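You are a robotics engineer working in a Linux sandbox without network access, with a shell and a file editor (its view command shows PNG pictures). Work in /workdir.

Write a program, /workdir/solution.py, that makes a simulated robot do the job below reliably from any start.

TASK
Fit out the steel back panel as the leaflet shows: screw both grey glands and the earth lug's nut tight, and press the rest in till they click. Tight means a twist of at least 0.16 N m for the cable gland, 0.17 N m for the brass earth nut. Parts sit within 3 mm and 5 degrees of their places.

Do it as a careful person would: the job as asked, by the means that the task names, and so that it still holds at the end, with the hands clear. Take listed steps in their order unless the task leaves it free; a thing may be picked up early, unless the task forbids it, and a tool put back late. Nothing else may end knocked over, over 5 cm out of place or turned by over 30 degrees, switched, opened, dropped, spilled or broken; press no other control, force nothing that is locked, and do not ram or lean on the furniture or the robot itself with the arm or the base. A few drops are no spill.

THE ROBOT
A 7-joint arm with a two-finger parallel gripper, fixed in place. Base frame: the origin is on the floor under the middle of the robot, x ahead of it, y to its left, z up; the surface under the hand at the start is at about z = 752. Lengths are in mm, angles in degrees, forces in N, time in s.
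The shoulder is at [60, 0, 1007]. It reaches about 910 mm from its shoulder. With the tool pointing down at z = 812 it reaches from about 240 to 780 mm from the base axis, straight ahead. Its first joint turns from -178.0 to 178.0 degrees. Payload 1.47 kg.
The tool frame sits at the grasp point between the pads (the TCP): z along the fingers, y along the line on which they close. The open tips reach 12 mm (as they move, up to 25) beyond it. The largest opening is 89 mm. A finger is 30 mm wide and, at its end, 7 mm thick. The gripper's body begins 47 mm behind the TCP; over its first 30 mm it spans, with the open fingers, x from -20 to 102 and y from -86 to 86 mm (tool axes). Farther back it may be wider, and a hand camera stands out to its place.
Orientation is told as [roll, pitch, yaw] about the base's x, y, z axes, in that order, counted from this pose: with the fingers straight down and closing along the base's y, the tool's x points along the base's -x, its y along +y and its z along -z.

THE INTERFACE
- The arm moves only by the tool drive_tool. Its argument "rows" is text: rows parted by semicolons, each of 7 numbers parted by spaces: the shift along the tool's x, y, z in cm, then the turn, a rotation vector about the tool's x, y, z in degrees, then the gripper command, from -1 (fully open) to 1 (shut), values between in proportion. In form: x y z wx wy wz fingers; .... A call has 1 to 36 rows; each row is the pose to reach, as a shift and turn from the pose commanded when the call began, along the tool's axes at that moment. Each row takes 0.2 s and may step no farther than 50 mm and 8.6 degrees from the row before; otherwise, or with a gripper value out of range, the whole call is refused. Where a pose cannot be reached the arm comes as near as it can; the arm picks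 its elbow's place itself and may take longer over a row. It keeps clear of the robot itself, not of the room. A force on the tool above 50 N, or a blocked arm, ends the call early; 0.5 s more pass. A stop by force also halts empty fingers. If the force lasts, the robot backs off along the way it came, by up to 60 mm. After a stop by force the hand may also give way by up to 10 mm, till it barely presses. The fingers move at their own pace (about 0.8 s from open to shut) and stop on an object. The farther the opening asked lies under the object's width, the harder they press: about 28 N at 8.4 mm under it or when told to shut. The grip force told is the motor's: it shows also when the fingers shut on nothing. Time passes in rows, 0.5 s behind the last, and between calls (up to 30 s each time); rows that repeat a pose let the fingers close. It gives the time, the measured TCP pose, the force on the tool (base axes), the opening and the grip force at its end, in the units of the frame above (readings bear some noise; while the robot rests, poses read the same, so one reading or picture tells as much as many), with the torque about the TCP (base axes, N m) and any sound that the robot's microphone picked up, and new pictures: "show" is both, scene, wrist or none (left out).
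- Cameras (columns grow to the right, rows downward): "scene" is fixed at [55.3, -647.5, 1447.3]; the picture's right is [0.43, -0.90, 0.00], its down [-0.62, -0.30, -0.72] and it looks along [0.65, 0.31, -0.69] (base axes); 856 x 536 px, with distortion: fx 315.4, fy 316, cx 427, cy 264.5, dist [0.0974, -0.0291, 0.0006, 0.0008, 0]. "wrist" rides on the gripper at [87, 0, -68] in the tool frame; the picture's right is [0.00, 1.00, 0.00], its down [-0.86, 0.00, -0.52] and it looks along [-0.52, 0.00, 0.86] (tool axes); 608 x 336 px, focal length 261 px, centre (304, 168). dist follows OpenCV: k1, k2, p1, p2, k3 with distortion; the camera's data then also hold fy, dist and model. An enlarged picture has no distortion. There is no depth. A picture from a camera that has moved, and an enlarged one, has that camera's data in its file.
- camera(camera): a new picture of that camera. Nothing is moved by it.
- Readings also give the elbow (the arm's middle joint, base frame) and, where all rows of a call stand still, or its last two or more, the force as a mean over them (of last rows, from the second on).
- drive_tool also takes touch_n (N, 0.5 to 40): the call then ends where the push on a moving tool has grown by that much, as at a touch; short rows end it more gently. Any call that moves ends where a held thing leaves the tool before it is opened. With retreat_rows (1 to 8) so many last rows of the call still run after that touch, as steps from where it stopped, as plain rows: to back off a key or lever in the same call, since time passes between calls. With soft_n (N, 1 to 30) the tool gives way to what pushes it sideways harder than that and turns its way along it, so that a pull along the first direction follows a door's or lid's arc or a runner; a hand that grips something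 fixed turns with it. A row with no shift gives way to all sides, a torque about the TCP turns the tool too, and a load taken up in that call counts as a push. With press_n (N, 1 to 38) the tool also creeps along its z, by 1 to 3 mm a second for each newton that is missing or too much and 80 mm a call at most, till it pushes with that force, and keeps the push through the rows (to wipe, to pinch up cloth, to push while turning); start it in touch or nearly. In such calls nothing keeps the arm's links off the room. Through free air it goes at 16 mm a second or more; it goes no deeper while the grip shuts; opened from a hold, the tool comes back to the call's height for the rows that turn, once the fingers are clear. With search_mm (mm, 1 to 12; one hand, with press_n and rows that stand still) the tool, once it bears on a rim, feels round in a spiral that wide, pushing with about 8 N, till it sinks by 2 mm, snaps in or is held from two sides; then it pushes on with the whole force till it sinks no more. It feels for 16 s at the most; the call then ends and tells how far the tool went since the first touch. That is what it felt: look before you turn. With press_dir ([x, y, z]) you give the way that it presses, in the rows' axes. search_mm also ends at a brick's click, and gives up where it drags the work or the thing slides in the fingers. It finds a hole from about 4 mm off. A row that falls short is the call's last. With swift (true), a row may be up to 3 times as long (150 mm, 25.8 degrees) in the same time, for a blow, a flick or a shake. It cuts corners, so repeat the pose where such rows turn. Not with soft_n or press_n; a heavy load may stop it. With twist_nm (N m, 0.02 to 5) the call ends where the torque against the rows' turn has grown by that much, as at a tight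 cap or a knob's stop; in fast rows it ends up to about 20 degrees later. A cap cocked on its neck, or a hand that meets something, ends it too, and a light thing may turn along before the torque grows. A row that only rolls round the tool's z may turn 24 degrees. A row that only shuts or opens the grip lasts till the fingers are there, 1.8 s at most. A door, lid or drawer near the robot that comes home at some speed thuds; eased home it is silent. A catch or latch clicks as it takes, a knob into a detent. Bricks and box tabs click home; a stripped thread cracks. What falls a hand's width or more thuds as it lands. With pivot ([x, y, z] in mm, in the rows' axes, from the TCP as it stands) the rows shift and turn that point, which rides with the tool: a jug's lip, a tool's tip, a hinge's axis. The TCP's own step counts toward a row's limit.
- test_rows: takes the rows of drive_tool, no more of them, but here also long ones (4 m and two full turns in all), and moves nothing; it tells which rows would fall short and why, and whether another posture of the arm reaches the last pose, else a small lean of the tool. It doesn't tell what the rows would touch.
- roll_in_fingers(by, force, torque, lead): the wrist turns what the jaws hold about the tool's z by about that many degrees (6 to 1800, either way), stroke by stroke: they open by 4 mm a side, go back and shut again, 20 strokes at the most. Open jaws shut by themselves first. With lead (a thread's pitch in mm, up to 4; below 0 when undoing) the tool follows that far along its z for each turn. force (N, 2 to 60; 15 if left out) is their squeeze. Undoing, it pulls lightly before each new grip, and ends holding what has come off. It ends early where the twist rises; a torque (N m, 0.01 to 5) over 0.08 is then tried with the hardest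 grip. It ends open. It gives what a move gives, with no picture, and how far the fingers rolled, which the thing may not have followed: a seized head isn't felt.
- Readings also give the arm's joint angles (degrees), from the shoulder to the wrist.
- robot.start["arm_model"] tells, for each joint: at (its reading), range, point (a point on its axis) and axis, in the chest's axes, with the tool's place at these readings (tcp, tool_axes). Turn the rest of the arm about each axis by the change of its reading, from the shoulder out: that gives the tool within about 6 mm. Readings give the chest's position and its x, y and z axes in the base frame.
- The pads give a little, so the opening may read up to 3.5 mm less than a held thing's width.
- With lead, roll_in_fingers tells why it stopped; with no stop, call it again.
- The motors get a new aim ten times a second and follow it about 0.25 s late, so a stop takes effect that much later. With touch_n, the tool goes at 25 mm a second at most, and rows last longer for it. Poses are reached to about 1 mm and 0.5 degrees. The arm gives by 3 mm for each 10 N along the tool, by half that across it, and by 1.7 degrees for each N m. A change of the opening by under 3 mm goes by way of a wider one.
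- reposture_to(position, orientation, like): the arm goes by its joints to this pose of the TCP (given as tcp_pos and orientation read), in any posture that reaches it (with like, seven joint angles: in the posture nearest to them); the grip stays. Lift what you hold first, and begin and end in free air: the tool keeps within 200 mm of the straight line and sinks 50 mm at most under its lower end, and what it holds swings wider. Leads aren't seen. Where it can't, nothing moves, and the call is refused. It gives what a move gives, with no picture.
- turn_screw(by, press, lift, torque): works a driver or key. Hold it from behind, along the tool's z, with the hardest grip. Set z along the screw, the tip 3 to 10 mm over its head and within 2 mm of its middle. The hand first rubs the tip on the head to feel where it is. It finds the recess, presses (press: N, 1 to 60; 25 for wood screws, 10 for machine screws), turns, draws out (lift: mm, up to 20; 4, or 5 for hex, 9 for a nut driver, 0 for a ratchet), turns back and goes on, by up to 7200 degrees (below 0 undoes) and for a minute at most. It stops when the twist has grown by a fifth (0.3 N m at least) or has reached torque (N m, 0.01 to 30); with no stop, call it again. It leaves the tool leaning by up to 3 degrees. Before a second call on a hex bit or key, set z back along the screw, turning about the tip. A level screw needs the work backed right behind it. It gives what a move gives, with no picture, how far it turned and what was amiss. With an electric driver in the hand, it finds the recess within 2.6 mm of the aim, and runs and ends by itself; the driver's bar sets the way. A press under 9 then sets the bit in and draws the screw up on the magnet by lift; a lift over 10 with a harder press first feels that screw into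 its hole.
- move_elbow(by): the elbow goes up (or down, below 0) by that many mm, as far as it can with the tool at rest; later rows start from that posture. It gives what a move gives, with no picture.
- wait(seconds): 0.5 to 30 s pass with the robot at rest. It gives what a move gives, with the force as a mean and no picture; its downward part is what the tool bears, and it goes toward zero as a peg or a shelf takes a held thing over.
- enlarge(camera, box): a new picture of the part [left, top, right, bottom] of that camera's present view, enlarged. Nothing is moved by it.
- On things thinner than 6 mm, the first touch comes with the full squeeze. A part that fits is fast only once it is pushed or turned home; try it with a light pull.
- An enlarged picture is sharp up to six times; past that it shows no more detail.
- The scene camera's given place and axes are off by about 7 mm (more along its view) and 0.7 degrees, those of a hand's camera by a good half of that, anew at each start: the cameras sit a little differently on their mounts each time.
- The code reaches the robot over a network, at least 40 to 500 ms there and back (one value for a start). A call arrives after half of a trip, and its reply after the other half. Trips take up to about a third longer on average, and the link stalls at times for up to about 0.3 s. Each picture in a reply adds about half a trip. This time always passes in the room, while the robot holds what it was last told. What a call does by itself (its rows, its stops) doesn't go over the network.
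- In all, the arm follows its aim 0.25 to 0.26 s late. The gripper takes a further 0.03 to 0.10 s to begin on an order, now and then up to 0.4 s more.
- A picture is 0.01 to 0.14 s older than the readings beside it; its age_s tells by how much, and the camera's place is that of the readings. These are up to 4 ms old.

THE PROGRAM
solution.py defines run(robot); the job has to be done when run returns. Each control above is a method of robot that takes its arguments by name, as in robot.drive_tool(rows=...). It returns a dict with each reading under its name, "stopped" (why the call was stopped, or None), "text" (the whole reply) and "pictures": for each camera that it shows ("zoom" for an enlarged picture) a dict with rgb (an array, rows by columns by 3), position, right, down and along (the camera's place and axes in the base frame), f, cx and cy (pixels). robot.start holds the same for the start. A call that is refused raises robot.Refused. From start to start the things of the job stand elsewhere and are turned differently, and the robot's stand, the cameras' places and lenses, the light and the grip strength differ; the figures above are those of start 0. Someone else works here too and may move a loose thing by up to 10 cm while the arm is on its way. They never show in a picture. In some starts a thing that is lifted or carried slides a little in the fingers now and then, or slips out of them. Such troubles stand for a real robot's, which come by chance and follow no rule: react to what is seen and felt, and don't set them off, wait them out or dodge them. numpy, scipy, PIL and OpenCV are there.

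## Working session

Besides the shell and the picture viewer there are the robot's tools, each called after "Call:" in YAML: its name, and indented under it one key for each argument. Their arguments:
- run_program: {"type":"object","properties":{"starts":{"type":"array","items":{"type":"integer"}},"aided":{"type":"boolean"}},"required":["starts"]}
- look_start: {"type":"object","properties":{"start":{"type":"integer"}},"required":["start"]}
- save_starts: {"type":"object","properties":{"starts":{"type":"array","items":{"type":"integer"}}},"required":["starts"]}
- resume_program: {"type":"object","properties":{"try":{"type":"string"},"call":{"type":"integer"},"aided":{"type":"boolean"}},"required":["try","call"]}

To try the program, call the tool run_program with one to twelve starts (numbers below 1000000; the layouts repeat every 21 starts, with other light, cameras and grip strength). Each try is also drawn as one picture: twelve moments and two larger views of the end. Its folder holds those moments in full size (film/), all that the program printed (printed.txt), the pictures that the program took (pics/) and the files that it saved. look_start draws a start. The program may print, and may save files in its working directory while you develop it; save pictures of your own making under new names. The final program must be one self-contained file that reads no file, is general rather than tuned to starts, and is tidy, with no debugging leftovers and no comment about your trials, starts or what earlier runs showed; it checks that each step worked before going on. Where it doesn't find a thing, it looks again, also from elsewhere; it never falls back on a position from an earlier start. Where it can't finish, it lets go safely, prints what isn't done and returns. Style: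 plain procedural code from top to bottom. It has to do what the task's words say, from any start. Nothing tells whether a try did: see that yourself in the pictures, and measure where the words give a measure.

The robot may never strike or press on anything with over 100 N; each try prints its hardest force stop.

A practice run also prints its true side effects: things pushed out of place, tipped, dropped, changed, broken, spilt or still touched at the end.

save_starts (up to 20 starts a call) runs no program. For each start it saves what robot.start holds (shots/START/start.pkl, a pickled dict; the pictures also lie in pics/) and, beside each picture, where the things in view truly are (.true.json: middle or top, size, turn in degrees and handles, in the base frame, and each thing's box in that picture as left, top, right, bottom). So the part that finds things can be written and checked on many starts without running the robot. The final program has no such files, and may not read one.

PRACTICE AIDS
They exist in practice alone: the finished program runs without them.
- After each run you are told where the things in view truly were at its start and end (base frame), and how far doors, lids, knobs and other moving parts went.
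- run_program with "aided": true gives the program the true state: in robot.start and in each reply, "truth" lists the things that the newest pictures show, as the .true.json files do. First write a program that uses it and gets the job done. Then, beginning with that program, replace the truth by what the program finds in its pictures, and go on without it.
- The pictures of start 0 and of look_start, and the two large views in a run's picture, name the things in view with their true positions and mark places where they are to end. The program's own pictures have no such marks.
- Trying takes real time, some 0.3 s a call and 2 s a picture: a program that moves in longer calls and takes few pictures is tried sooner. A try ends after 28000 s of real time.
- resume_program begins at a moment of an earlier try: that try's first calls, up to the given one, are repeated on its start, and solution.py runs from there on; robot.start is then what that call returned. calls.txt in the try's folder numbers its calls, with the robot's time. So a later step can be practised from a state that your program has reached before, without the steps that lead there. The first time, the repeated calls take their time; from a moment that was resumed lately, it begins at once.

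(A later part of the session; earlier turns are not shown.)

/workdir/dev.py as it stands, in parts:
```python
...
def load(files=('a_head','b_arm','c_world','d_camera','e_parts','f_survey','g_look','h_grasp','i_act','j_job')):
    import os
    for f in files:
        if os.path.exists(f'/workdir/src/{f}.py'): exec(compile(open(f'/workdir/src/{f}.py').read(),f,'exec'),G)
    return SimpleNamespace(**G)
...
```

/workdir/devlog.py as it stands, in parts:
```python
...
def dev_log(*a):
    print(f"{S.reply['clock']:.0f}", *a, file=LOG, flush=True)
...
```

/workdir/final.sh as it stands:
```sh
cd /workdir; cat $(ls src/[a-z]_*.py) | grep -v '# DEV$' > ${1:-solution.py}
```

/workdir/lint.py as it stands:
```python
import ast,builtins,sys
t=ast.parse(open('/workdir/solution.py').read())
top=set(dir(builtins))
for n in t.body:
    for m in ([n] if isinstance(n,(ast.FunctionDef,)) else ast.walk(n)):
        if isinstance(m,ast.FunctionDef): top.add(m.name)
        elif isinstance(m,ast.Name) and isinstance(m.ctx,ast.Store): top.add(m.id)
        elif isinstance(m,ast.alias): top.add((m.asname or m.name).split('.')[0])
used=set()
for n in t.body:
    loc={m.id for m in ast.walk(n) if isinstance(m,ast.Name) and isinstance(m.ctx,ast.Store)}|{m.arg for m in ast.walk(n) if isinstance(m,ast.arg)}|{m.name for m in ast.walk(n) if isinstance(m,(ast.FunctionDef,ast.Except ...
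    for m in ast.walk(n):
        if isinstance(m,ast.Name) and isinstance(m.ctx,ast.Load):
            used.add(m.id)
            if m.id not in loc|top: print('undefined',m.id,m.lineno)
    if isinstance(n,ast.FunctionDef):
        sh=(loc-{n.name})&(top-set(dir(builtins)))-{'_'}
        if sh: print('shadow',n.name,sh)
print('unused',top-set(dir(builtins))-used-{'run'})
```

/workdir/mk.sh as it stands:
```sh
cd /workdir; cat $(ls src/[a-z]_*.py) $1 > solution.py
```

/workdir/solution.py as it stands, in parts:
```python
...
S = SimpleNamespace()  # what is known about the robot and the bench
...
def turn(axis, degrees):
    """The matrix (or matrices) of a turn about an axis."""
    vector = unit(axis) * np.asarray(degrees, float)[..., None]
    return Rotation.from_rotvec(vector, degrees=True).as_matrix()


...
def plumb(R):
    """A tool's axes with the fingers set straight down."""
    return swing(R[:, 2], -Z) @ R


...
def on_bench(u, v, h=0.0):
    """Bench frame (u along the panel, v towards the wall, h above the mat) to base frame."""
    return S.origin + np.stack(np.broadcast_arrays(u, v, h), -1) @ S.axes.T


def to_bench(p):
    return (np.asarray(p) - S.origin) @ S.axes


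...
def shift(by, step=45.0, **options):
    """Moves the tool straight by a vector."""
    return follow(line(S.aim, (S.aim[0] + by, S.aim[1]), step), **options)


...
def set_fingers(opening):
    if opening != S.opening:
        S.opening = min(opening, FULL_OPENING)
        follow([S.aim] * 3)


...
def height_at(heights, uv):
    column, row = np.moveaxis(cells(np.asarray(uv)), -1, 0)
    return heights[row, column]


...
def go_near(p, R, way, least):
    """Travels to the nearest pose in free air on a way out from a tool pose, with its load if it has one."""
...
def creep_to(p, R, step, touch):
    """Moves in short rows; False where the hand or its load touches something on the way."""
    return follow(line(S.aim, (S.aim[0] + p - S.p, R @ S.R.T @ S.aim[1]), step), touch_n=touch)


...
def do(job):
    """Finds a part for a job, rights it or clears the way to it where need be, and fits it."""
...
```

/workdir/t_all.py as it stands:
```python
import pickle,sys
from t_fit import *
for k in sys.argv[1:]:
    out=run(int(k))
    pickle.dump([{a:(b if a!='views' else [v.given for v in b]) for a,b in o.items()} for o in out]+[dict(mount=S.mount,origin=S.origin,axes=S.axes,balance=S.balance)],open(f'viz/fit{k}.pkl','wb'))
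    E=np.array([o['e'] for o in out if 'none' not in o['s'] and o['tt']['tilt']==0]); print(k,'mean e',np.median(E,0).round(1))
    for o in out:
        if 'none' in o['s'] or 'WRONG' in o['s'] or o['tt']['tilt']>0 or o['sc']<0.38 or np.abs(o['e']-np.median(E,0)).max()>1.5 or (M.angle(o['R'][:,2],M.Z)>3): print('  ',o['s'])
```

```bash
cd /workdir; mkdir -p viz/old; cp viz/fit*.pkl viz/old/; export OMP_NUM_THREADS=1 OPENBLAS_NUM_THREADS=1; (timeout 560 python3 t_all.py 11 12 13 15 > viz/a.txt 2>&1 &) ; timeout 560 python3 t_all.py 16 17 19 > viz/b.txt 2>&1; sleep 45; cat viz/a.txt viz/b.txt
```

```text
11 mean e [ 0.6 -0.2  0.6]
   11:4 buffer 0.09 tilt 63 none
   11:7 buffer 0.53 tilt 42/43 e [-0.  -0.3 -0.1]
   11:10 nut 0.62 tilt 0 none
12 mean e [ 0.1 -0.5  0.6]
   12:4 buffer 0.18 tilt 41/41 e [ 0.4 -1.   0.3]
   12:5 buffer -0.09 tilt 117 none
   12:10 clip 0.74 (gland 0.05) tilt 91/90 e [ 0.2 -0.7  0.2]
   12:15 nut 0.53 tilt 1 none
   12:17 green lamp 0.55 tilt 180/180 e [ 0.4 -0.3  0.4]
13 mean e [ 0.2  0.3 -0.4]
   13:4 buffer 0.24 tilt 3/0 e [ 0.7  0.6 -0.1]
   13:5 buffer 0.53 tilt 3/0 e [ 0.   0.3 -0.6]
   13:6 grille 0.40 (buffer 0.06) tilt 3/3 e [ 0.4 -0.1 -1.2] yaw -0.7
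   13:12 buffer -0.10 tilt 59 none
   13:13 nut 0.20 tilt 2 none
15 mean e [ 0.8 -0.2  0. ]
   15:0 buffer 0.67 tilt 3/0 e [ 1.1 -0.3  0. ]
   15:4 buffer 0.03 tilt 73 none
   15:7 buffer 0.57 tilt 42/43 e [ 0.8 -0.5  0.4]
   15:12 clip 0.55 (gland 0.07) tilt 17/19 e [ 0.6 -0.1 -0.2]
   15:15 nut 0.72 tilt 1 none
   15:16 gland 0.58 (clip 0.18) tilt 94/93 e [ 0.2  0.  -0.3]
   15:17 red lamp 0.66 tilt 91/90 e [1.3 0.1 0.1]
16 mean e [1.  0.2 0.3]
   16:0 buffer 0.62 tilt 3/0 e [1.3 0.1 0.3]
   16:3 buffer 0.27 tilt 41/41 e [0.5 0.1 0.1]
   16:5 buffer 0.21 tilt 12/9 e [ 0.7 -0.8  0.4]
   16:6 buffer 0.63 tilt 3/0 e [1.2 0.2 0.4]
   16:10 buffer 0.00 tilt 88 none
   16:14 gland 0.55 (clip 0.22) tilt 93/93 e [ 0.6 -0.7 -0. ]
17 mean e [-0.3 -0.5  0.5]
   17:3 buffer 0.09 tilt 63 none
   17:6 buffer 0.65 tilt 3/0 e [-0.1 -1.   0.4]
   17:8 buffer 0.65 tilt 3/0 e [-0.2 -0.5  0.6]
   17:14 nut 0.70 tilt 1 none
19 mean e [-0.8  0.   0.6]
   19:1 buffer 0.53 tilt 42/43 e [-1.  -0.3 -0.3]
   19:4 buffer 0.60 tilt 4/0 e [-1.2  0.6  0.3]
   19:13 clip 0.57 (gland 0.03) tilt 27/26 e [-1.   0.8 -0. ]
   19:15 nut 0.69 tilt 2 none
   19:17 clip 0.59 (gland 0.05) tilt 90/90 e [-1.  -0.3 -0. ]
```

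```bash
cd /workdir; export OMP_NUM_THREADS=1 OPENBLAS_NUM_THREADS=1; python3 - <<'EOF'
import pickle,numpy as np
for k in (11,12,13,15,16,17,19):
    a=pickle.load(open(f'viz/old/fit{k}.pkl','rb'))[:-1]; b=pickle.load(open(f'viz/fit{k}.pkl','rb'))[:-1]
    for x,y in zip(a,b):
        if abs(x['sc']-y['sc'])>0.03 or np.linalg.norm(x['p']-y['p'])>0.6: print(x['s'],' -> ',y['s'])
EOF
(timeout 500 python3 t_tight.py 1 12 window 12 > viz/a.txt 2>&1 &) ; timeout 500 python3 t_low.py 11 12 13 16 17; cat viz/a.txt | tail -20
```

```text
11:6 buffer 0.66 tilt 3/0 e [ 0.7 -0.5  0.5]  ->  11:6 buffer 0.66 tilt 2/0 e [ 0.8 -0.6  0.5]
12:4 buffer 0.18 tilt 42/41 e [ 0.6 -1.1  0.5]  ->  12:4 buffer 0.18 tilt 41/41 e [ 0.4 -1.   0.3]
12:5 buffer -0.11 tilt 23 none  ->  12:5 buffer -0.09 tilt 117 none
13:12 buffer -0.10 tilt 57 none  ->  13:12 buffer -0.10 tilt 59 none
15:0 buffer 0.67 tilt 2/0 e [ 1.  -0.4 -0.1]  ->  15:0 buffer 0.67 tilt 3/0 e [ 1.1 -0.3  0. ]
15:4 buffer 0.04 tilt 76 none  ->  15:4 buffer 0.03 tilt 73 none
19:7 buffer 0.64 tilt 3/0 e [-0.6  0.   0.4]  ->  19:7 buffer 0.64 tilt 1/0 e [-0.6 -0.1  0.4]
19:13 clip 0.51 (gland 0.06) tilt 26/26 e [-1.   0.6 -0.2]  ->  19:13 clip 0.57 (gland 0.03) tilt 27/26 e [-1.   0.8 -0. ]
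13 nut NO LOW WAY (array([ 318., -147.,   57.]), array([-450.,  -52.,   55.]))
  qs [[-69, 13, 0, 138, 75, 45, -139], [-59, 16, 0, 131, 69, 40, -124], [-50, 21, 0, 124, 60, 36, -109], [-41, 20, 0, 122, 52, 34, -94], [-33, 21, 0, 119, 44, 31, -82], [-25, 25, 0, 115, 37, 28, -71], [-18, 27, 0, 116, 34, 22, -65], [-10, 24, 0, 123, 30, 17, -58], [-2, 20, 0, 128, 27, 12, -50], [5, 18, 0, 132, 24, 7, -43], [13, 17, 0, 134, 23, 2, -39], [22, 17, 0, 137, 26, -5, -37], [30, 13, 0, 147, 27, -13, -33], [37, 17, 0, 147, 23, -21, -24], [43, 21, 0, 145, 17, -26, -15], [47, 25, 0, 143, 9, -32, -6]] 0.0
  q [ -69.   14.    0.  137.   76.   45. -140.] [ 49.  28.   0. 142.   5. -36.  -1.] 
  head [ 0.  0.  0.  0.  0.  0.  0.  0.  3. 14.  5. -0. 15.  0.  2. 18. 15.  7.
 -0. -0.  0.  0.  4.  1.  3.  8.  0.  0.  4.  1.  0. -0.  1.  9. 10.  2.
  8.  9.  0.  0.  0.  0.  0.  0.  1. 14.  8.] 
  arm [1 1 1 1 1 1 1 1 1 1 1 1 1 1 1 1 1 1 1 1 1 1 1 1 1 1 1 1 1 1 1 1 1 1 1 1 1
 1 1 1 1 1 1 1 1 1 1] 
  uvh [[318, -147, 62], [311, -93, 64], [304, -38, 65], [282, 9, 66], [244, 50, 86], [206, 90, 82], [169, 130, 78], [122, 147, 55], [68, 141, 52], [13, 134, 59], [-42, 128, 71], [-97, 122, 73], [-151, 116, 79], [-203, 105, 80], [-232, 58, 79], [-271, 24, 69], [-324, 10, 65], [-378, -4, 64], [-424, -31, 61]]
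101 rows, min/mean/max over, headroom, step, v dip, cpu
[ 12.   11.   16.8  23.7  -0.    0.9 -43.9   1.1]
[28.7 12.5 20.9 38.9  0.3 20.2 -0.9  2.1]
[58.  20.  30.8 50.7  7.9 26.3  0.   6.5]
pinch gland [-78.  54.] t 92 z 25 (17, np.int64(39)) 0 True 1.0s
pinch clip [-87.  50.] t 90 z 20 (35, np.int64(15)) 20 True 1.3s
pinch gland [-88.  51.] t 180 z 30 (9, np.int64(31)) 0 True 0.6s
pinch grommet [-51.  54.] t 90 z 27 (26, np.int64(23)) 0 True 0.6s
pinch gland [-80.  49.] t 92 z 25 (19, np.int64(36)) 0 True 0.9s
pinch grommet [-54.  53.] t 0 z 24 (11, np.int64(16)) 0 True 0.6s
[(('clip', 'pinch'), 1), (('clip', 'plain'), 2), (('clip', 'skew'), 1), (('gland', 'pinch'), 3), (('gland', 'plain'), 1), (('grommet', 'pinch'), 2), (('grommet', 'plain'), 2)] 18
```

```bash
cd /workdir; cat x_test.py; cat lg.sh an.sh drops.py; python3 drops.py 028 030 031 2>&1 | tail -40
```

```text
TCPS = {1: [532, -40, 1037], 9: [381, 135, 1086], 7: [451, 74, 1086], 2: [374, -343, 1073], 0: [381, 362, 1049], 5: [438, 22, 1094], 6: [454, -87, 1018], 8: [391, -14, 1095]}
def which():
    return next((k for k in TCPS if np.linalg.norm(np.array(TCPS[k]) - S.robot.start["tcp_pos"]) < 2), None)
LUGS = (1, 9, 7, 2)
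def dev_jobs(jobs):
    k = which(); dev_log("which", k)
    S.dev_rng = np.random.default_rng(300 + k)
    return [jobs[11]] if k in LUGS else [jobs[i] for i in {0: (8, 13), 5: (3, 8), 6: (8, 9), 8: (0, 1, 8)}[k]]
_seat = seat
SEEN = []
def seat(part, job):
    k, rng = which(), S.dev_rng
    n = sum(j is job for j in SEEN)
    if n < (2 if job.kind in ("lug", "grille") else 1):
        SEEN.append(job)
        a, b = to_bench(S.p), to_bench(job.p)
        for _ in range(10):
            u, v, _ = b + (a - b) * rng.uniform(0, 0.5) + np.r_[rng.normal(0, 12, 2), 0]
            if k in LUGS: u, v = [(rng.uniform(20, 150), rng.uniform(-50, 50)), (rng.uniform(340, 480), rng.uniform(-80, 40))][n]
            if job.kind == "gland": u, v = to_bench(job.p)[:2] + rng.normal(0, 15, 2)
            R = S.R if k not in LUGS else S.R @ turn(X, rng.choice([-55, -50, 50, 55]))
            if go_near(on_bench(u, v, height_at(S.room, np.array([u, v])) + 25), R, Z, rng.uniform(15, 35)):
                dev_log("DROP", job.kind, to_bench(S.p).round(), round(angle(R[:, 2], -Z)))
                set_fingers(S.held.width + 35)
                S.held, S.stale = None, True
                return
    return _seat(part, job)

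def do_all(jobs):
    for job in jobs:
        job.done = do(job)
# usage: sh lg.sh RUN from to
awk -v a=${2:-0} -v b=${3:-99999} '$1>=a && $1<=b' runs/$1/log.txt | grep -v -E "^[0-9]+ (at grasp \[-?0\.[0-9]? +-?0\.[0-9]? +-?0\.[0-9]? ?\] None|gripped|TRAVEL STOP|last look 0.[4-9]|seated\? [a-z ]+ 0.[2-9])" | awk '{k=$2; if((k=="REFUSED"||k=="NO") && last==k) next; last=k; print}' | sed -e "s/the tool went since the first touch: /went/" -e "s/'stopped in row 5: it sank and bears again.*/sank/" -e "s/stopped: the twist at the wrist rose to the torque asked for/TORQUE/" -e "s/truth [a-z ]* e/e/" -e 's/  */ /g' | cut -c1-${4:-150}
# anomalies of runs: sh an.sh RUN...
for r in "$@"; do echo "== $r"; grep -E "NOT DONE|LOST|NO WAY|NO LOW|CARRY|REFUSED|PUT HERE|grasp [a-z ]* None|dragged|TRAVEL|no views|eased|recentre|swung|LUG|press (22|34|14 6)|^[0-9]+ (heard|SURVEY|put)" runs/$r/log.txt | sed -e "s/SURVEY.*/SURVEY/" -e "s/ put .*/ put/" -e "s/REFUSED.*/REFUSED/" -e "s/ others.*//" -e "s/the tool went since the first touch: /went/" -e 's/  */ /g' | cut -c1-110 | tr '\n' '|'; echo; done
import sys,re
for run in sys.argv[1:]:
    L=open(f'runs/{run}/log.txt').read().splitlines(); print('==',run); cur=None; t0=0
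    for l in L:
        w=l.split()
        if not w or not w[0].isdigit(): continue
        t=int(w[0])
        if w[1]=='DROP' or (w[1]=='CARRY'):
            s=re.sub(r'\s+',' ',' '.join(w[1:]))[:48].replace('.','')
            cur=(cur+' +' if cur else f'{t} ')+s+':'; t0=t0 or t
        elif cur is not None:
            if w[1]=='SURVEY': cur+=' S'
            elif w[1]=='inspect':
                m=re.search(r'-> ([a-z ]+) (-?[\d.]+) \[(.*?)\] t(\d+)',l)
                if m and float(m[2])>=.12: cur+=f" {m[1][:3]}{m[2][1:]}@{','.join(str(round(float(x))) for x in m[3].split())}t{m[4]}"
                else: cur+=' x'
            elif w[1]=='put': cur+=' put'
            elif w[1]=='PINCH': cur+=' PINCH'
            elif w[1]=='dragged': cur+=' drag'
            elif w[1]=='LOST': cur+=' L'
            elif w[1]=='---' and w[-1]=='None': cur+=' none'
            elif w[1]=='NOT': cur+=' NOTDONE'
            elif w[1] in('DONE','JOB'):
                cur=re.sub(r'( x){3,}',lambda m:f' x*{len(m[0])//2}',cur)
                print(cur[:330].replace(' L S',' ',1).replace('DROP ',''),'OK' if w[1]=='DONE' else 'FAILED',t-t0); cur=None; t0=0
Traceback (most recent call last):
  File "/workdir/drops.py", line 3, in <module>
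    L=open(f'runs/{run}/log.txt').read().splitlines(); print('==',run); cur=None; t0=0
      ~~~~^^^^^^^^^^^^^^^^^^^^^^^
FileNotFoundError: [Errno 2] No such file or directory: 'runs/028/log.txt'
```

```bash
cd /workdir; for r in runs/028_* runs/030_* runs/031_*; do echo -n "$(basename $r):$(grep -c LOST $r/log.txt) "; done; echo
cat > x_nook.py <<'EOF'

TCPS = {1: [532, -40, 1037], 9: [381, 135, 1086], 7: [451, 74, 1086], 2: [374, -343, 1073], 0: [381, 362, 1049], 5: [438, 22, 1094], 6: [454, -87, 1018], 8: [391, -14, 1095]}
def which():
    return next((k for k in TCPS if np.linalg.norm(np.array(TCPS[k]) - S.robot.start["tcp_pos"]) < 2), None)
PLAN = {1: ((8, 11), "lug", (-62, 56)), 9: ((8, 10), "red lamp", (-85, 48)), 7: ((8, 13, 14, 15, 16), "buffer", (-55, 50)),
        0: ((0, 2, 5, 8, 11), None, None), 5: ((9, 13, 6), None, None), 6: ((13, 14, 15, 16), "buffer", (-340, 85))}
def dev_jobs(jobs):
    dev_log("which", which())
    return [jobs[i] for i in PLAN[which()][0]]
_seat, _pick = seat, pick
SEEN = []
def seat(part, job):
    _, name, uv = PLAN[which()]
    if job.kind == name and not SEEN and (name != "buffer" or sum(p.seated and p.kind == name for p in S.parts) == 3):
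        SEEN.append(job)
        for yaw in (0, 45, -45, 90, -90, 180):
            if go_near(on_bench(*uv, height_at(S.room, np.array(uv)) + 25), turn(Z, yaw) @ plumb(S.R), Z, 15):
                creep_to(S.p - 9 * Z, S.R, 2, 3)
                dev_log("DROP", job.kind, to_bench(S.p).round())
                set_fingers(S.held.width + 20)
                S.held, S.stale = None, True
                shift(40 * Z)
                return
    return _seat(part, job)
COUNT = {}
def pick(part, grasp):
    if PLAN[which()][1] is None:
        COUNT[part.kind] = COUNT.get(part.kind, 0) + 1
        if COUNT[part.kind] < 3:
            part.fresh = False
            dev_log("DROP (pick fails)", part.kind)
            return False
    return _pick(part, grasp)

def do_all(jobs):
    for job in jobs:
        job.done = do(job)
        if not job.done:
            dev_log("JOB FAILED", job.kind)
            return
EOF
cat devlog.py x_nook.py > /tmp/x.py; sh mk.sh /tmp/x.py; python3 -c "import ast;ast.parse(open('solution.py').read())"
```

```text
028_start20:2 028_start22:1 028_start23:0 028_start26:0 028_start27:0 028_start28:0 028_start29:0 028_start30:2 030_start20:0 030_start30:2 030_start32:1 030_start42:0 030_start45:0 030_start46:0 030_start54:0 030_start57:0 031_start43:0 031_start44:0 031_start47:0 031_start48:1 031_start49:0 031_start50:1 031_start51:0 031_start53:0 
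```

Call:
run_program:
  starts: [1,9,7,0,5,6]
  aided: true

```text
start 1: the program crashed; ended at 231 s after 137 calls; force stops 0; side effects: none; picture: runs/033_start1/film.png
truly, at the start (base frame, mm): earth lug middle [709.0, 168.0, 767.0], turned -45.0 degrees; rubber buffer middle [157.0, 329.0, 750.0], turned 75.0 degrees; rubber buffer middle [136.0, 594.0, 750.0], turned 133.0 degrees; rubber buffer middle [377.0, 686.0, 750.0], turned -172.0 degrees; rubber buffer middle [190.0, 425.0, 758.0], turned 16.0 degrees; stepped grommet middle [494.0, 479.0, 752.0], turned 108.0 degrees; stepped grommet middle [431.0, 528.0, 752.0], turned 25.0 degrees; stepped grommet middle [225.0, 322.0, 752.0], turned 71.0 degrees; cable clip middle [818.0, 35.0, 751.0], turned 169.0 degrees; cable clip middle [782.0, 229.0, 751.0], turned 120.0 degrees; cable clip middle [605.0, -84.0, 751.0], turned 173.0 degrees; vent grille middle [265.0, 598.0, 757.0], turned -45.0 degrees; green signal lamp middle [545.0, -42.0, 754.0], turned -144.0 degrees; red signal lamp middle [677.0, -120.0, 754.0], turned -177.0 degrees; cable gland middle [481.0, 23.0, 758.0], turned 21.0 degrees; cable gland middle [354.0, 141.0, 758.0], turned -135.0 degrees
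truly, at the end (base frame, mm): earth lug middle [512.0, 414.0, 747.0], turned -53.0 degrees; rubber buffer middle [157.0, 329.0, 750.0], turned 75.0 degrees; rubber buffer middle [136.0, 594.0, 750.0], turned 133.0 degrees; rubber buffer middle [377.0, 686.0, 750.0], turned -172.0 degrees; rubber buffer middle [190.0, 425.0, 758.0], turned 16.0 degrees; stepped grommet middle [494.0, 479.0, 752.0], turned 108.0 degrees; stepped grommet middle [431.0, 528.0, 752.0], turned 25.0 degrees; stepped grommet middle [225.0, 322.0, 752.0], turned 71.0 degrees; cable clip middle [782.0, 229.0, 751.0], turned 120.0 degrees; cable clip middle [605.0, -84.0, 751.0], turned 173.0 degrees; vent grille middle [429.0, 387.0, 772.0], turned -45.0 degrees; green signal lamp middle [545.0, -42.0, 754.0], turned -144.0 degrees; red signal lamp middle [677.0, -120.0, 754.0], turned -177.0 degrees; cable gland middle [481.0, 23.0, 758.0], turned 21.0 degrees; cable gland middle [354.0, 141.0, 758.0], turned -135.0 degrees; brass earth nut middle [574.0, 120.0, 760.0], turned -48.0 degrees
Traceback (most recent call last):
  File "solution.py", line 1864, in run
    do_all(jobs)
    ~~~~~~^^^^^^
  File "solution.py", line 1980, in do_all
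    job.done = do(job)
               ~~^^^^^
  File "solution.py", line 1825, in do
    seat(part, job)
    ~~~~^^^^^^^^^^^
  File "solution.py", line 1963, in seat
    set_fingers(S.held.width + 20)
                ^^^^^^^^^^^^
AttributeError: 'NoneType' object has no attribute 'width'

start 9: the program ran to its end; ended at 459 s after 383 calls; force stops 0; side effects: none; picture: runs/033_start9/film.png
truly, at the start (base frame, mm): earth lug middle [670.0, -83.0, 767.0], turned -90.0 degrees; rubber buffer middle [709.0, 427.0, 751.0], turned 17.0 degrees; rubber buffer middle [659.0, 526.0, 753.0], turned 139.0 degrees; rubber buffer middle [735.0, 264.0, 751.0], turned -59.0 degrees; rubber buffer middle [435.0, 350.0, 750.0], turned -74.0 degrees; stepped grommet middle [424.0, 570.0, 752.0], turned 9.0 degrees; stepped grommet middle [449.0, 642.0, 752.0], turned -171.0 degrees; stepped grommet middle [436.0, 248.0, 752.0], turned -94.0 degrees; cable clip middle [720.0, -32.0, 751.0], turned -175.0 degrees; cable clip middle [484.0, -21.0, 751.0], turned 0.0 degrees; cable clip middle [439.0, -53.0, 752.0], turned 130.0 degrees; vent grille middle [798.0, 445.0, 748.0], turned -133.0 degrees; green signal lamp middle [382.0, -124.0, 754.0], turned -72.0 degrees; red signal lamp middle [395.0, -189.0, 754.0], turned 26.0 degrees; cable gland middle [407.0, 142.0, 758.0], turned 23.0 degrees; cable gland middle [401.0, 75.0, 758.0], turned 142.0 degrees
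truly, at the end (base frame, mm): earth lug middle [670.0, -83.0, 767.0], turned -90.0 degrees; rubber buffer middle [709.0, 427.0, 751.0], turned 17.0 degrees; rubber buffer middle [659.0, 526.0, 753.0], turned 139.0 degrees; rubber buffer middle [735.0, 264.0, 751.0], turned -59.0 degrees; rubber buffer middle [435.0, 350.0, 750.0], turned -74.0 degrees; stepped grommet middle [424.0, 570.0, 752.0], turned 9.0 degrees; stepped grommet middle [449.0, 642.0, 752.0], turned -171.0 degrees; stepped grommet middle [436.0, 248.0, 752.0], turned -94.0 degrees; cable clip middle [720.0, -32.0, 751.0], turned -175.0 degrees; cable clip middle [484.0, -21.0, 751.0], turned 0.0 degrees; cable clip middle [439.0, -53.0, 752.0], turned 130.0 degrees; vent grille middle [627.0, 270.0, 772.0], turned -90.0 degrees; green signal lamp middle [382.0, -124.0, 754.0], turned -72.0 degrees; red signal lamp middle [637.0, 105.0, 775.0], turned 14.0 degrees; cable gland middle [407.0, 142.0, 758.0], turned 23.0 degrees; cable gland middle [401.0, 75.0, 758.0], turned 142.0 degrees
The panel is fitted out.

start 7: the program ran to its end; ended at 1135 s after 692 calls; force stops 0; side effects: none; picture: runs/033_start7/film.png
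truly, at the start (base frame, mm): earth lug middle [571.0, -136.0, 767.0], turned -98.0 degrees; rubber buffer middle [296.0, 562.0, 750.0], turned -169.0 degrees; rubber buffer middle [661.0, 416.0, 750.0], turned 94.0 degrees; rubber buffer middle [383.0, 407.0, 758.0], turned 52.0 degrees; rubber buffer middle [379.0, 599.0, 750.0], turned -49.0 degrees; stepped grommet middle [298.0, 199.0, 752.0], turned -72.0 degrees; stepped grommet middle [309.0, 261.0, 752.0], turned 70.0 degrees; stepped grommet middle [574.0, 615.0, 752.0], turned -29.0 degrees; cable clip middle [626.0, 131.0, 751.0], turned 76.0 degrees; cable clip middle [444.0, -164.0, 760.0], turned 1.0 degrees; cable clip middle [297.0, -44.0, 751.0], turned 15.0 degrees; vent grille middle [301.0, 481.0, 748.0], turned -3.0 degrees; green signal lamp middle [521.0, -335.0, 754.0], turned 134.0 degrees; red signal lamp middle [332.0, 151.0, 754.0], turned 91.0 degrees; cable gland middle [310.0, -92.0, 758.0], turned 20.0 degrees; cable gland middle [327.0, 40.0, 758.0], turned -123.0 degrees
truly, at the end (base frame, mm): earth lug middle [571.0, -136.0, 767.0], turned -98.0 degrees; rubber buffer middle [558.0, -18.0, 773.0], turned 129.0 degrees; rubber buffer middle [558.0, 318.0, 773.0], turned 24.0 degrees; rubber buffer middle [392.0, 318.0, 773.0], turned 78.0 degrees; rubber buffer middle [392.0, -18.0, 773.0], turned -115.0 degrees; stepped grommet middle [298.0, 199.0, 752.0], turned -72.0 degrees; stepped grommet middle [309.0, 261.0, 752.0], turned 70.0 degrees; stepped grommet middle [574.0, 615.0, 752.0], turned -29.0 degrees; cable clip middle [444.0, -164.0, 760.0], turned 1.0 degrees; cable clip middle [297.0, -44.0, 751.0], turned 15.0 degrees; vent grille middle [527.0, 220.0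, 772.0], turned 90.0 degrees; green signal lamp middle [521.0, -335.0, 754.0], turned 134.0 degrees; red signal lamp middle [332.0, 151.0, 754.0], turned 91.0 degrees; cable gland middle [290.0, -166.0, 758.0], turned 11.0 degrees; cable gland middle [327.0, 40.0, 758.0], turned -123.0 degrees; brass earth nut middle [496.0, -225.0, 765.0], turned 84.0 degrees
The panel is fitted out.

start 0: the program ran to its end; ended at 975 s after 470 calls; force stops 0; side effects: none; picture: runs/033_start0/film.png
truly, at the start (base frame, mm): earth lug middle [570.0, -83.0, 767.0], turned -90.0 degrees; rubber buffer middle [574.0, 610.0, 750.0], turned -172.0 degrees; rubber buffer middle [295.0, 516.0, 750.0], turned -77.0 degrees; rubber buffer middle [656.0, 485.0, 750.0], turned 167.0 degrees; rubber buffer middle [298.0, 567.0, 750.0], turned 2.0 degrees; stepped grommet middle [614.0, 308.0, 755.0], turned -106.0 degrees; stepped grommet middle [456.0, 647.0, 752.0], turned 127.0 degrees; stepped grommet middle [472.0, 421.0, 764.0], turned -169.0 degrees; cable clip middle [315.0, 159.0, 751.0], turned 51.0 degrees; cable clip middle [316.0, -185.0, 751.0], turned 45.0 degrees; cable clip middle [613.0, -109.0, 751.0], turned -1.0 degrees; vent grille middle [298.0, 337.0, 748.0], turned -64.0 degrees; green signal lamp middle [301.0, -16.0, 754.0], turned -25.0 degrees; red signal lamp middle [611.0, 97.0, 754.0], turned -141.0 degrees; cable gland middle [617.0, -156.0, 758.0], turned -99.0 degrees; cable gland middle [769.0, -112.0, 758.0], turned -24.0 degrees
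truly, at the end (base frame, mm): earth lug middle [475.0, 341.0, 774.0], turned -90.0 degrees; rubber buffer middle [295.0, 516.0, 750.0], turned -77.0 degrees; rubber buffer middle [656.0, 485.0, 750.0], turned 167.0 degrees; rubber buffer middle [298.0, 567.0, 750.0], turned 2.0 degrees; stepped grommet middle [614.0, 308.0, 755.0], turned -106.0 degrees; stepped grommet middle [413.0, 215.0, 776.0], turned -178.0 degrees; stepped grommet middle [472.0, 421.0, 764.0], turned -169.0 degrees; cable clip middle [475.0, 70.0, 774.0], turned 90.0 degrees; cable clip middle [316.0, -185.0, 751.0], turned 45.0 degrees; cable clip middle [613.0, -109.0, 751.0], turned -1.0 degrees; vent grille middle [527.0, 270.0, 772.0], turned 90.0 degrees; green signal lamp middle [301.0, -16.0, 754.0], turned -25.0 degrees; red signal lamp middle [611.0, 97.0, 754.0], turned -141.0 degrees; cable gland middle [617.0, -156.0, 758.0], turned -99.0 degrees; cable gland middle [413.0, 88.0, 780.0], turned 1.0 degrees; brass earth nut middle [452.0, -138.0, 765.0], turned 58.0 degrees
The panel is fitted out.

start 5: the program ran to its end; ended at 788 s after 495 calls; force stops 0; side effects: none; picture: runs/033_start5/film.png
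truly, at the start (base frame, mm): earth lug middle [344.0, -462.0, 767.0], turned -135.0 degrees; rubber buffer middle [518.0, 27.0, 750.0], turned 136.0 degrees; rubber buffer middle [748.0, 218.0, 750.0], turned -63.0 degrees; rubber buffer middle [388.0, -59.0, 750.0], turned 26.0 degrees; rubber buffer middle [804.0, 63.0, 750.0], turned 58.0 degrees; stepped grommet middle [543.0, 129.0, 752.0], turned 52.0 degrees; stepped grommet middle [597.0, 172.0, 752.0], turned -112.0 degrees; stepped grommet middle [697.0, 196.0, 752.0], turned 158.0 degrees; cable clip middle [205.0, -231.0, 751.0], turned -3.0 degrees; cable clip middle [187.0, -522.0, 751.0], turned -98.0 degrees; cable clip middle [391.0, -522.0, 751.0], turned -124.0 degrees; vent grille middle [774.0, -18.0, 757.0], turned -135.0 degrees; green signal lamp middle [209.0, -600.0, 754.0], turned 35.0 degrees; red signal lamp middle [359.0, -566.0, 754.0], turned -54.0 degrees; cable gland middle [576.0, -316.0, 758.0], turned -134.0 degrees; cable gland middle [33.0, -389.0, 758.0], turned 26.0 degrees
truly, at the end (base frame, mm): earth lug middle [344.0, -462.0, 767.0], turned -135.0 degrees; rubber buffer middle [417.0, -372.0, 773.0], turned -41.0 degrees; rubber buffer middle [663.0, -200.0, 750.0], turned -89.0 degrees; rubber buffer middle [388.0, -59.0, 750.0], turned 26.0 degrees; rubber buffer middle [91.0, -534.0, 750.0], turned 142.0 degrees; stepped grommet middle [543.0, 129.0, 752.0], turned 52.0 degrees; stepped grommet middle [597.0, 172.0, 752.0], turned -112.0 degrees; cable clip middle [205.0, -231.0, 751.0], turned -3.0 degrees; cable clip middle [187.0, -522.0, 751.0], turned -98.0 degrees; cable clip middle [424.0, -247.0, 774.0], turned 45.0 degrees; green signal lamp middle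 [493.0, -266.0, 775.0], turned 100.0 degrees; red signal lamp middle [359.0, -566.0, 754.0], turned -54.0 degrees; cable gland middle [576.0, -316.0, 758.0], turned -134.0 degrees; cable gland middle [33.0, -389.0, 758.0], turned 26.0 degrees; brass earth nut middle [112.0, -481.0, 749.0], turned 169.0 degrees; panel leaflet middle [677.0, -433.0, 873.0], turned -140.0 degrees
The panel is fitted out.

start 6: the program ran to its end; ended at 589 s after 400 calls; force stops 0; side effects: none; picture: runs/033_start6/film.png
truly, at the start (base frame, mm): earth lug middle [570.0, -133.0, 767.0], turned -90.0 degrees; rubber buffer middle [503.0, 560.0, 751.0], turned 166.0 degrees; rubber buffer middle [385.0, 567.0, 750.0], turned 70.0 degrees; rubber buffer middle [297.0, 377.0, 750.0], turned 63.0 degrees; rubber buffer middle [610.0, 404.0, 751.0], turned 98.0 degrees; stepped grommet middle [287.0, 172.0, 752.0], turned -157.0 degrees; stepped grommet middle [329.0, 102.0, 752.0], turned 29.0 degrees; stepped grommet middle [617.0, 250.0, 752.0], turned -93.0 degrees; cable clip middle [297.0, -249.0, 751.0], turned 157.0 degrees; cable clip middle [639.0, -90.0, 751.0], turned -37.0 degrees; cable clip middle [680.0, -199.0, 751.0], turned -14.0 degrees; vent grille middle [738.0, 523.0, 748.0], turned 173.0 degrees; green signal lamp middle [554.0, -264.0, 754.0], turned 52.0 degrees; red signal lamp middle [629.0, 107.0, 754.0], turned 160.0 degrees; cable gland middle [733.0, -133.0, 758.0], turned 0.0 degrees; cable gland middle [330.0, -18.0, 758.0], turned -73.0 degrees
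truly, at the end (base frame, mm): earth lug middle [570.0, -133.0, 767.0], turned -90.0 degrees; rubber buffer middle [558.0, -18.0, 773.0], turned 153.0 degrees; rubber buffer middle [558.0, 318.0, 773.0], turned 4.0 degrees; rubber buffer middle [392.0, -18.0, 773.0], turned 11.0 degrees; rubber buffer middle [392.0, 318.0, 773.0], turned 118.0 degrees; stepped grommet middle [287.0, 172.0, 752.0], turned -157.0 degrees; stepped grommet middle [329.0, 102.0, 752.0], turned 29.0 degrees; stepped grommet middle [617.0, 250.0, 752.0], turned -93.0 degrees; cable clip middle [297.0, -249.0, 751.0], turned 157.0 degrees; cable clip middle [639.0, -90.0, 751.0], turned -37.0 degrees; cable clip middle [680.0, -199.0, 751.0], turned -14.0 degrees; vent grille middle [738.0, 523.0, 748.0], turned 173.0 degrees; green signal lamp middle [554.0, -264.0, 754.0], turned 52.0 degrees; red signal lamp middle [629.0, 107.0, 754.0], turned 160.0 degrees; cable gland middle [733.0, -133.0, 758.0], turned 0.0 degrees; cable gland middle [330.0, -18.0, 758.0], turned -73.0 degrees
The panel is fitted out.
```

```bash
cd /workdir; python3 drops.py 033_start9 033_start7 033_start0 033_start5 033_start6; sh lg.sh 033_start1 150; sh an.sh 033_start0 033_start5 033_start7
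```

```text
== 033_start9
239 red lamp [-84 48 81]: S S S x*3 red.72@-84,48,54t0 OK 219
== 033_start7
421 buffer [-55 50 80]: S x*5 S x*5 S x*4 buf.19@168,83,33t5 x buf.24@-54,50,50t4 buf.22@-54,50,50t2 OK 712
== 033_start0
135 (pick fails) gland: gla.69@311,294,18t0 +(pick fails) gland: gla.70@311,294,18t0 PINCH put gla.72@470,48,19t0 OK 234
389 (pick fails) grommet: gro.78@-447,-19,13t0 +(pick fails) grommet: gro.76@-447,-19,13t0 PINCH put gro.75@469,18,13t0 OK 141
544 (pick fails) clip: cli.72@41,-160,11t1 +(pick fails) clip: cli.71@41,-160,11t1 PINCH put cli.63@470,-32,11t1 OK 127
688 (pick fails) grille: gri.52@-137,-176,8t0 +(pick fails) grille: gri.53@-137,-176,8t0 PINCH put gri.63@499,-32,9t0 OK 136
838 (pick fails) lug: lug.62@283,95,28t1 +(pick fails) lug: lug.63@283,95,28t0 PINCH put lug.67@490,37,5t0 OK 135
== 033_start5
116 (pick fails) green lamp: gre.68@477,96,15t0 +(pick fails) green lamp: gre.64@477,96,15t1 PINCH put gre.65@520,-2,15t0 OK 113
264 (pick fails) buffer: buf.58@-413,49,10t2 +(pick fails) buffer: buf.55@-413,49,10t1 PINCH put buf.66@540,-43,10t3 +CARRY STOP [416 1 84] stopped in row 9: the h:  gri.74@-335,85,17t1 buf.66@-483,-100,11t1 +CARRY STOP [-32 132 81] stopped in row 27: th: L S gri.74@-335,85,18t0 buf.53@-185,-128,10t41 OK 371
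664 (pick fails) clip: cli.66@293,170,11t1 +(pick fails) clip: cli.69@293,170,11t1 PINCH put cli.73@510,59,11t1 OK 122
== 033_start6
416 buffer [-340 85 44]: S gri.86@-373,263,9t0 x x buf.22@-340,85,14t4 OK 172
151 low [[-335, 85, 63], [-289, 91, 61], [-243, 97, 80], [-197, 104, 80], [-151, 110, 80], [-104, 110, 80], [-81, 73, 73]]
156 carried [ 3. 0. -3. -0. 2. 0. -1.] [-0.8 0.8 0.3]
156 hold 0.56 [-1. -0.6 -0. ] -0.4 e[-0.1 -1.4 -1.5] t1
168 press 14 3 [0.9, 0.3, 0.1] ['went[-0.1, 0.5, -0.7]', 'heard: snap', sank
168 depth [ 0.4 1.1 -0.8]
172 DONE grille ['snap']
189 inspect brass 1.00 -> lug 0.68 [282.8 95.1 27.5] t0 3 e[-0.5 -1. 0.2] t0
189 --- grasp lug direct True lean 0 tool 0 x 10 open 26 rest 0
218 low [[293, 95, 74], [229, 120, 62], [164, 144, 48], [98, 140, 52], [30, 126, 68], [-37, 113, 77], [-62, 56, 80]]
224 CARRY STOP [-61. 62. 81.] stopped in row 22: the held thing left the tool; the commanded pose is now the measured one
226 LOST 0.2 [-61. 61. 132.] None
231 DROP lug [-62. 56. 70.]
== 033_start0
114 SURVEY|212 put|468 put|611 put|760 put|904 put|975 heard [] cpu 53|
== 033_start5
99 SURVEY|174 put|342 put|385 CARRY STOP [416. 1. 84.] stopped in row 9: the held thing left the tool; the commanded pose is now the mea|387 LOST 0.2 [419. -2. 133.] None|434 SURVEY|504 CARRY STOP [-32. 132. 81.] stopped in row 27: the held thing left the tool; the commanded pose is now the |506 LOST 0.0 [-31. 133. 130.] None|553 SURVEY|730 put|788 heard ['snap'] cpu 47|
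== 033_start7
102 SURVEY|477 SURVEY|678 SURVEY|868 SURVEY|1134 heard ['snap'] cpu 123|
```

```bash
cd /workdir; sh final.sh; python3 lint.py; grep -n -i -E "dev_|DEV|truth|pickle|open\(" solution.py; awk 'length>120' solution.py | head; wc solution.py; md5sum solution.py; cp solution.py sol_v034.py; cp -r src src_v034; grep -n "#" solution.py | grep -v -- "------" | cut -c1-170
```

```text
shadow on_bench {'u'}
shadow draw_ground {'u'}
shadow map_places {'u'}
shadow pattern_shift {'u'}
shadow hole_pixels {'u'}
shadow locate_panel {'u'}
shadow overview {'u'}
shadow white_balance {'u'}
shadow find_front_edge {'u'}
shadow lug_turn {'u'}
shadow list_jobs {'u'}
unused set()
 1837 12268 89598 solution.py
6c12c4631068d691bff66fffefd06f56  solution.py
14:S = SimpleNamespace()  # what is known about the robot and the bench
17:# The robot.
18:DOWN = np.diag([-1.0, 1.0, -1.0])  # the tool's axes at orientation [0, 0, 0]
22:FREE_JOINTS = [0, 1, 3, 4, 5, 6]  # the third stays at 0, which keeps the elbow up
23:CAMERA_AT = np.array([87.0, 0.0, -68.0])  # the hand camera in the tool frame
27:# The workplace, in the bench frame: u along the panel, v towards the wall, h above the mat.
29:# The leaflet's steps in their order: part, u, v.
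34:THREADS = {"gland": (1.5, 0.3, 1050), "nut": (1.0, 0.22, 2130)}  # lead, torque, degrees till it bears
35:SLACK = 150  # the degrees by which the nut is undone to free the lug
36:# The panel's holes: u, v, width.
40:# The round nests in the two parts boards: u, v, width.
44:# Fixed shapes, later ones over earlier ones: u from, u to, v from, v to, h.
54:LEAFLET_SIZE, BIN_SIZE = (426, 193, 270), (152, 236, 128)  # width, depth, height
57:            (-380, 270), (0, 200), (380, 270)]  # where the survey looks
58:NOOKS = [(-98, 52), (-70, 52), (-42, 52), (-335, 85)]  # too dark for the survey: the grille's top and the pocket
59:SURVEY_OFFSETS = [(0, 0), (0, 0), (70, -40), (0, 0), (-70, 40), (0, 0)]  # for the looks of one step
60:MAP_CORNER, MAP_SHAPE = np.array([-900, -320]), (860, 1801)  # height maps have 1 mm cells
61:MARGINS = (2, 3, 5, 10)  # side room for the hand, from the least that will do to plenty
62:SKEWS = [(10, 0, 0), (-10, 0, 0), (0, 0, 20), (0, 0, -20), (16, 0, 0), (-16, 0, 0)]  # for parts hard to get at
64:          (0, 0, 12), (0, 0, -12)]  # how a part may have moved between the pads: along x, along z, in pitch
65:STAND_OFF = 62.0  # how far back the hand waits, and looks, before it takes a part
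66:CLEAR_FIT, FAINT_FIT = 0.33, 0.12  # scores of a fit: beyond doubt, and the least that may be a part
411:    beside = height_at(ndimage.maximum_filter(S.furniture, 221), places)  # within the hand's span
689:# A part's frame has its origin at the tip of the stem and z up along it.
752:TUNNEL = np.array([[11.9, 5, 10.3], [11.9, -5, 10.3], [11.9, -5, 19.3], [11.9, 5, 19.3]])  # a clip's opening
753:LUG_EYE = -24.0 * X  # the middle of the lug's ring, from its sleeve
754:# period: the turn after which a part looks the same (0 if it is round).
755:# seat: z of the shoulder that comes to rest on the panel.
756:# rests: the tilts at which it stays where it is put down.
757:# holds: bands for the pads. A part is seated by the first.
887:        rank = np.isfinite(seen).sum(0) // (5 if colour == "white" else 2)  # glare shows in some views only
923:    score = np.where(score > 0.6, 1 + score, 0.6 * score)  # faint changes are mostly shadows
1080:# A grasp's p and R are the part's pose in the tool frame, and its pose is the tool's as it takes the part.
1081:# A direct one can seat the part. Any other puts it down, with the part's direction "up" upward.
1187:    covered = 2 * half * ramp(inside, 0, 4).mean(1)  # how much of three lines up the band the pads meet
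1197:        if levels.min() + levels.max() < -1 and abs(tilt) == 90:  # the lug doesn't stand on its ring
1328:    pocket = part.colour == "black" and not part.kind and over(POCKETS[0], to_bench(point))  # dark even when empty
1489:# p and R are the tool's pose with the held part seated.
1625:    if part.seated and job.kind == "grille":  # other parts may come to lie on it
1770:        S.stale |= attempt in (7, 14)  # something may have been misjudged
1818:    S.parts, S.blanks = [], []  # what lies on the bench, and the places that proved empty
1819:    S.first, S.stale = None, True  # the first survey, and whether a new one is due
1821:    S.furniture = np.float32(map_places(np.array([0, 140]), 0)[1] > 0) * LEAFLET_SIZE[2]  # till it has been seen
```

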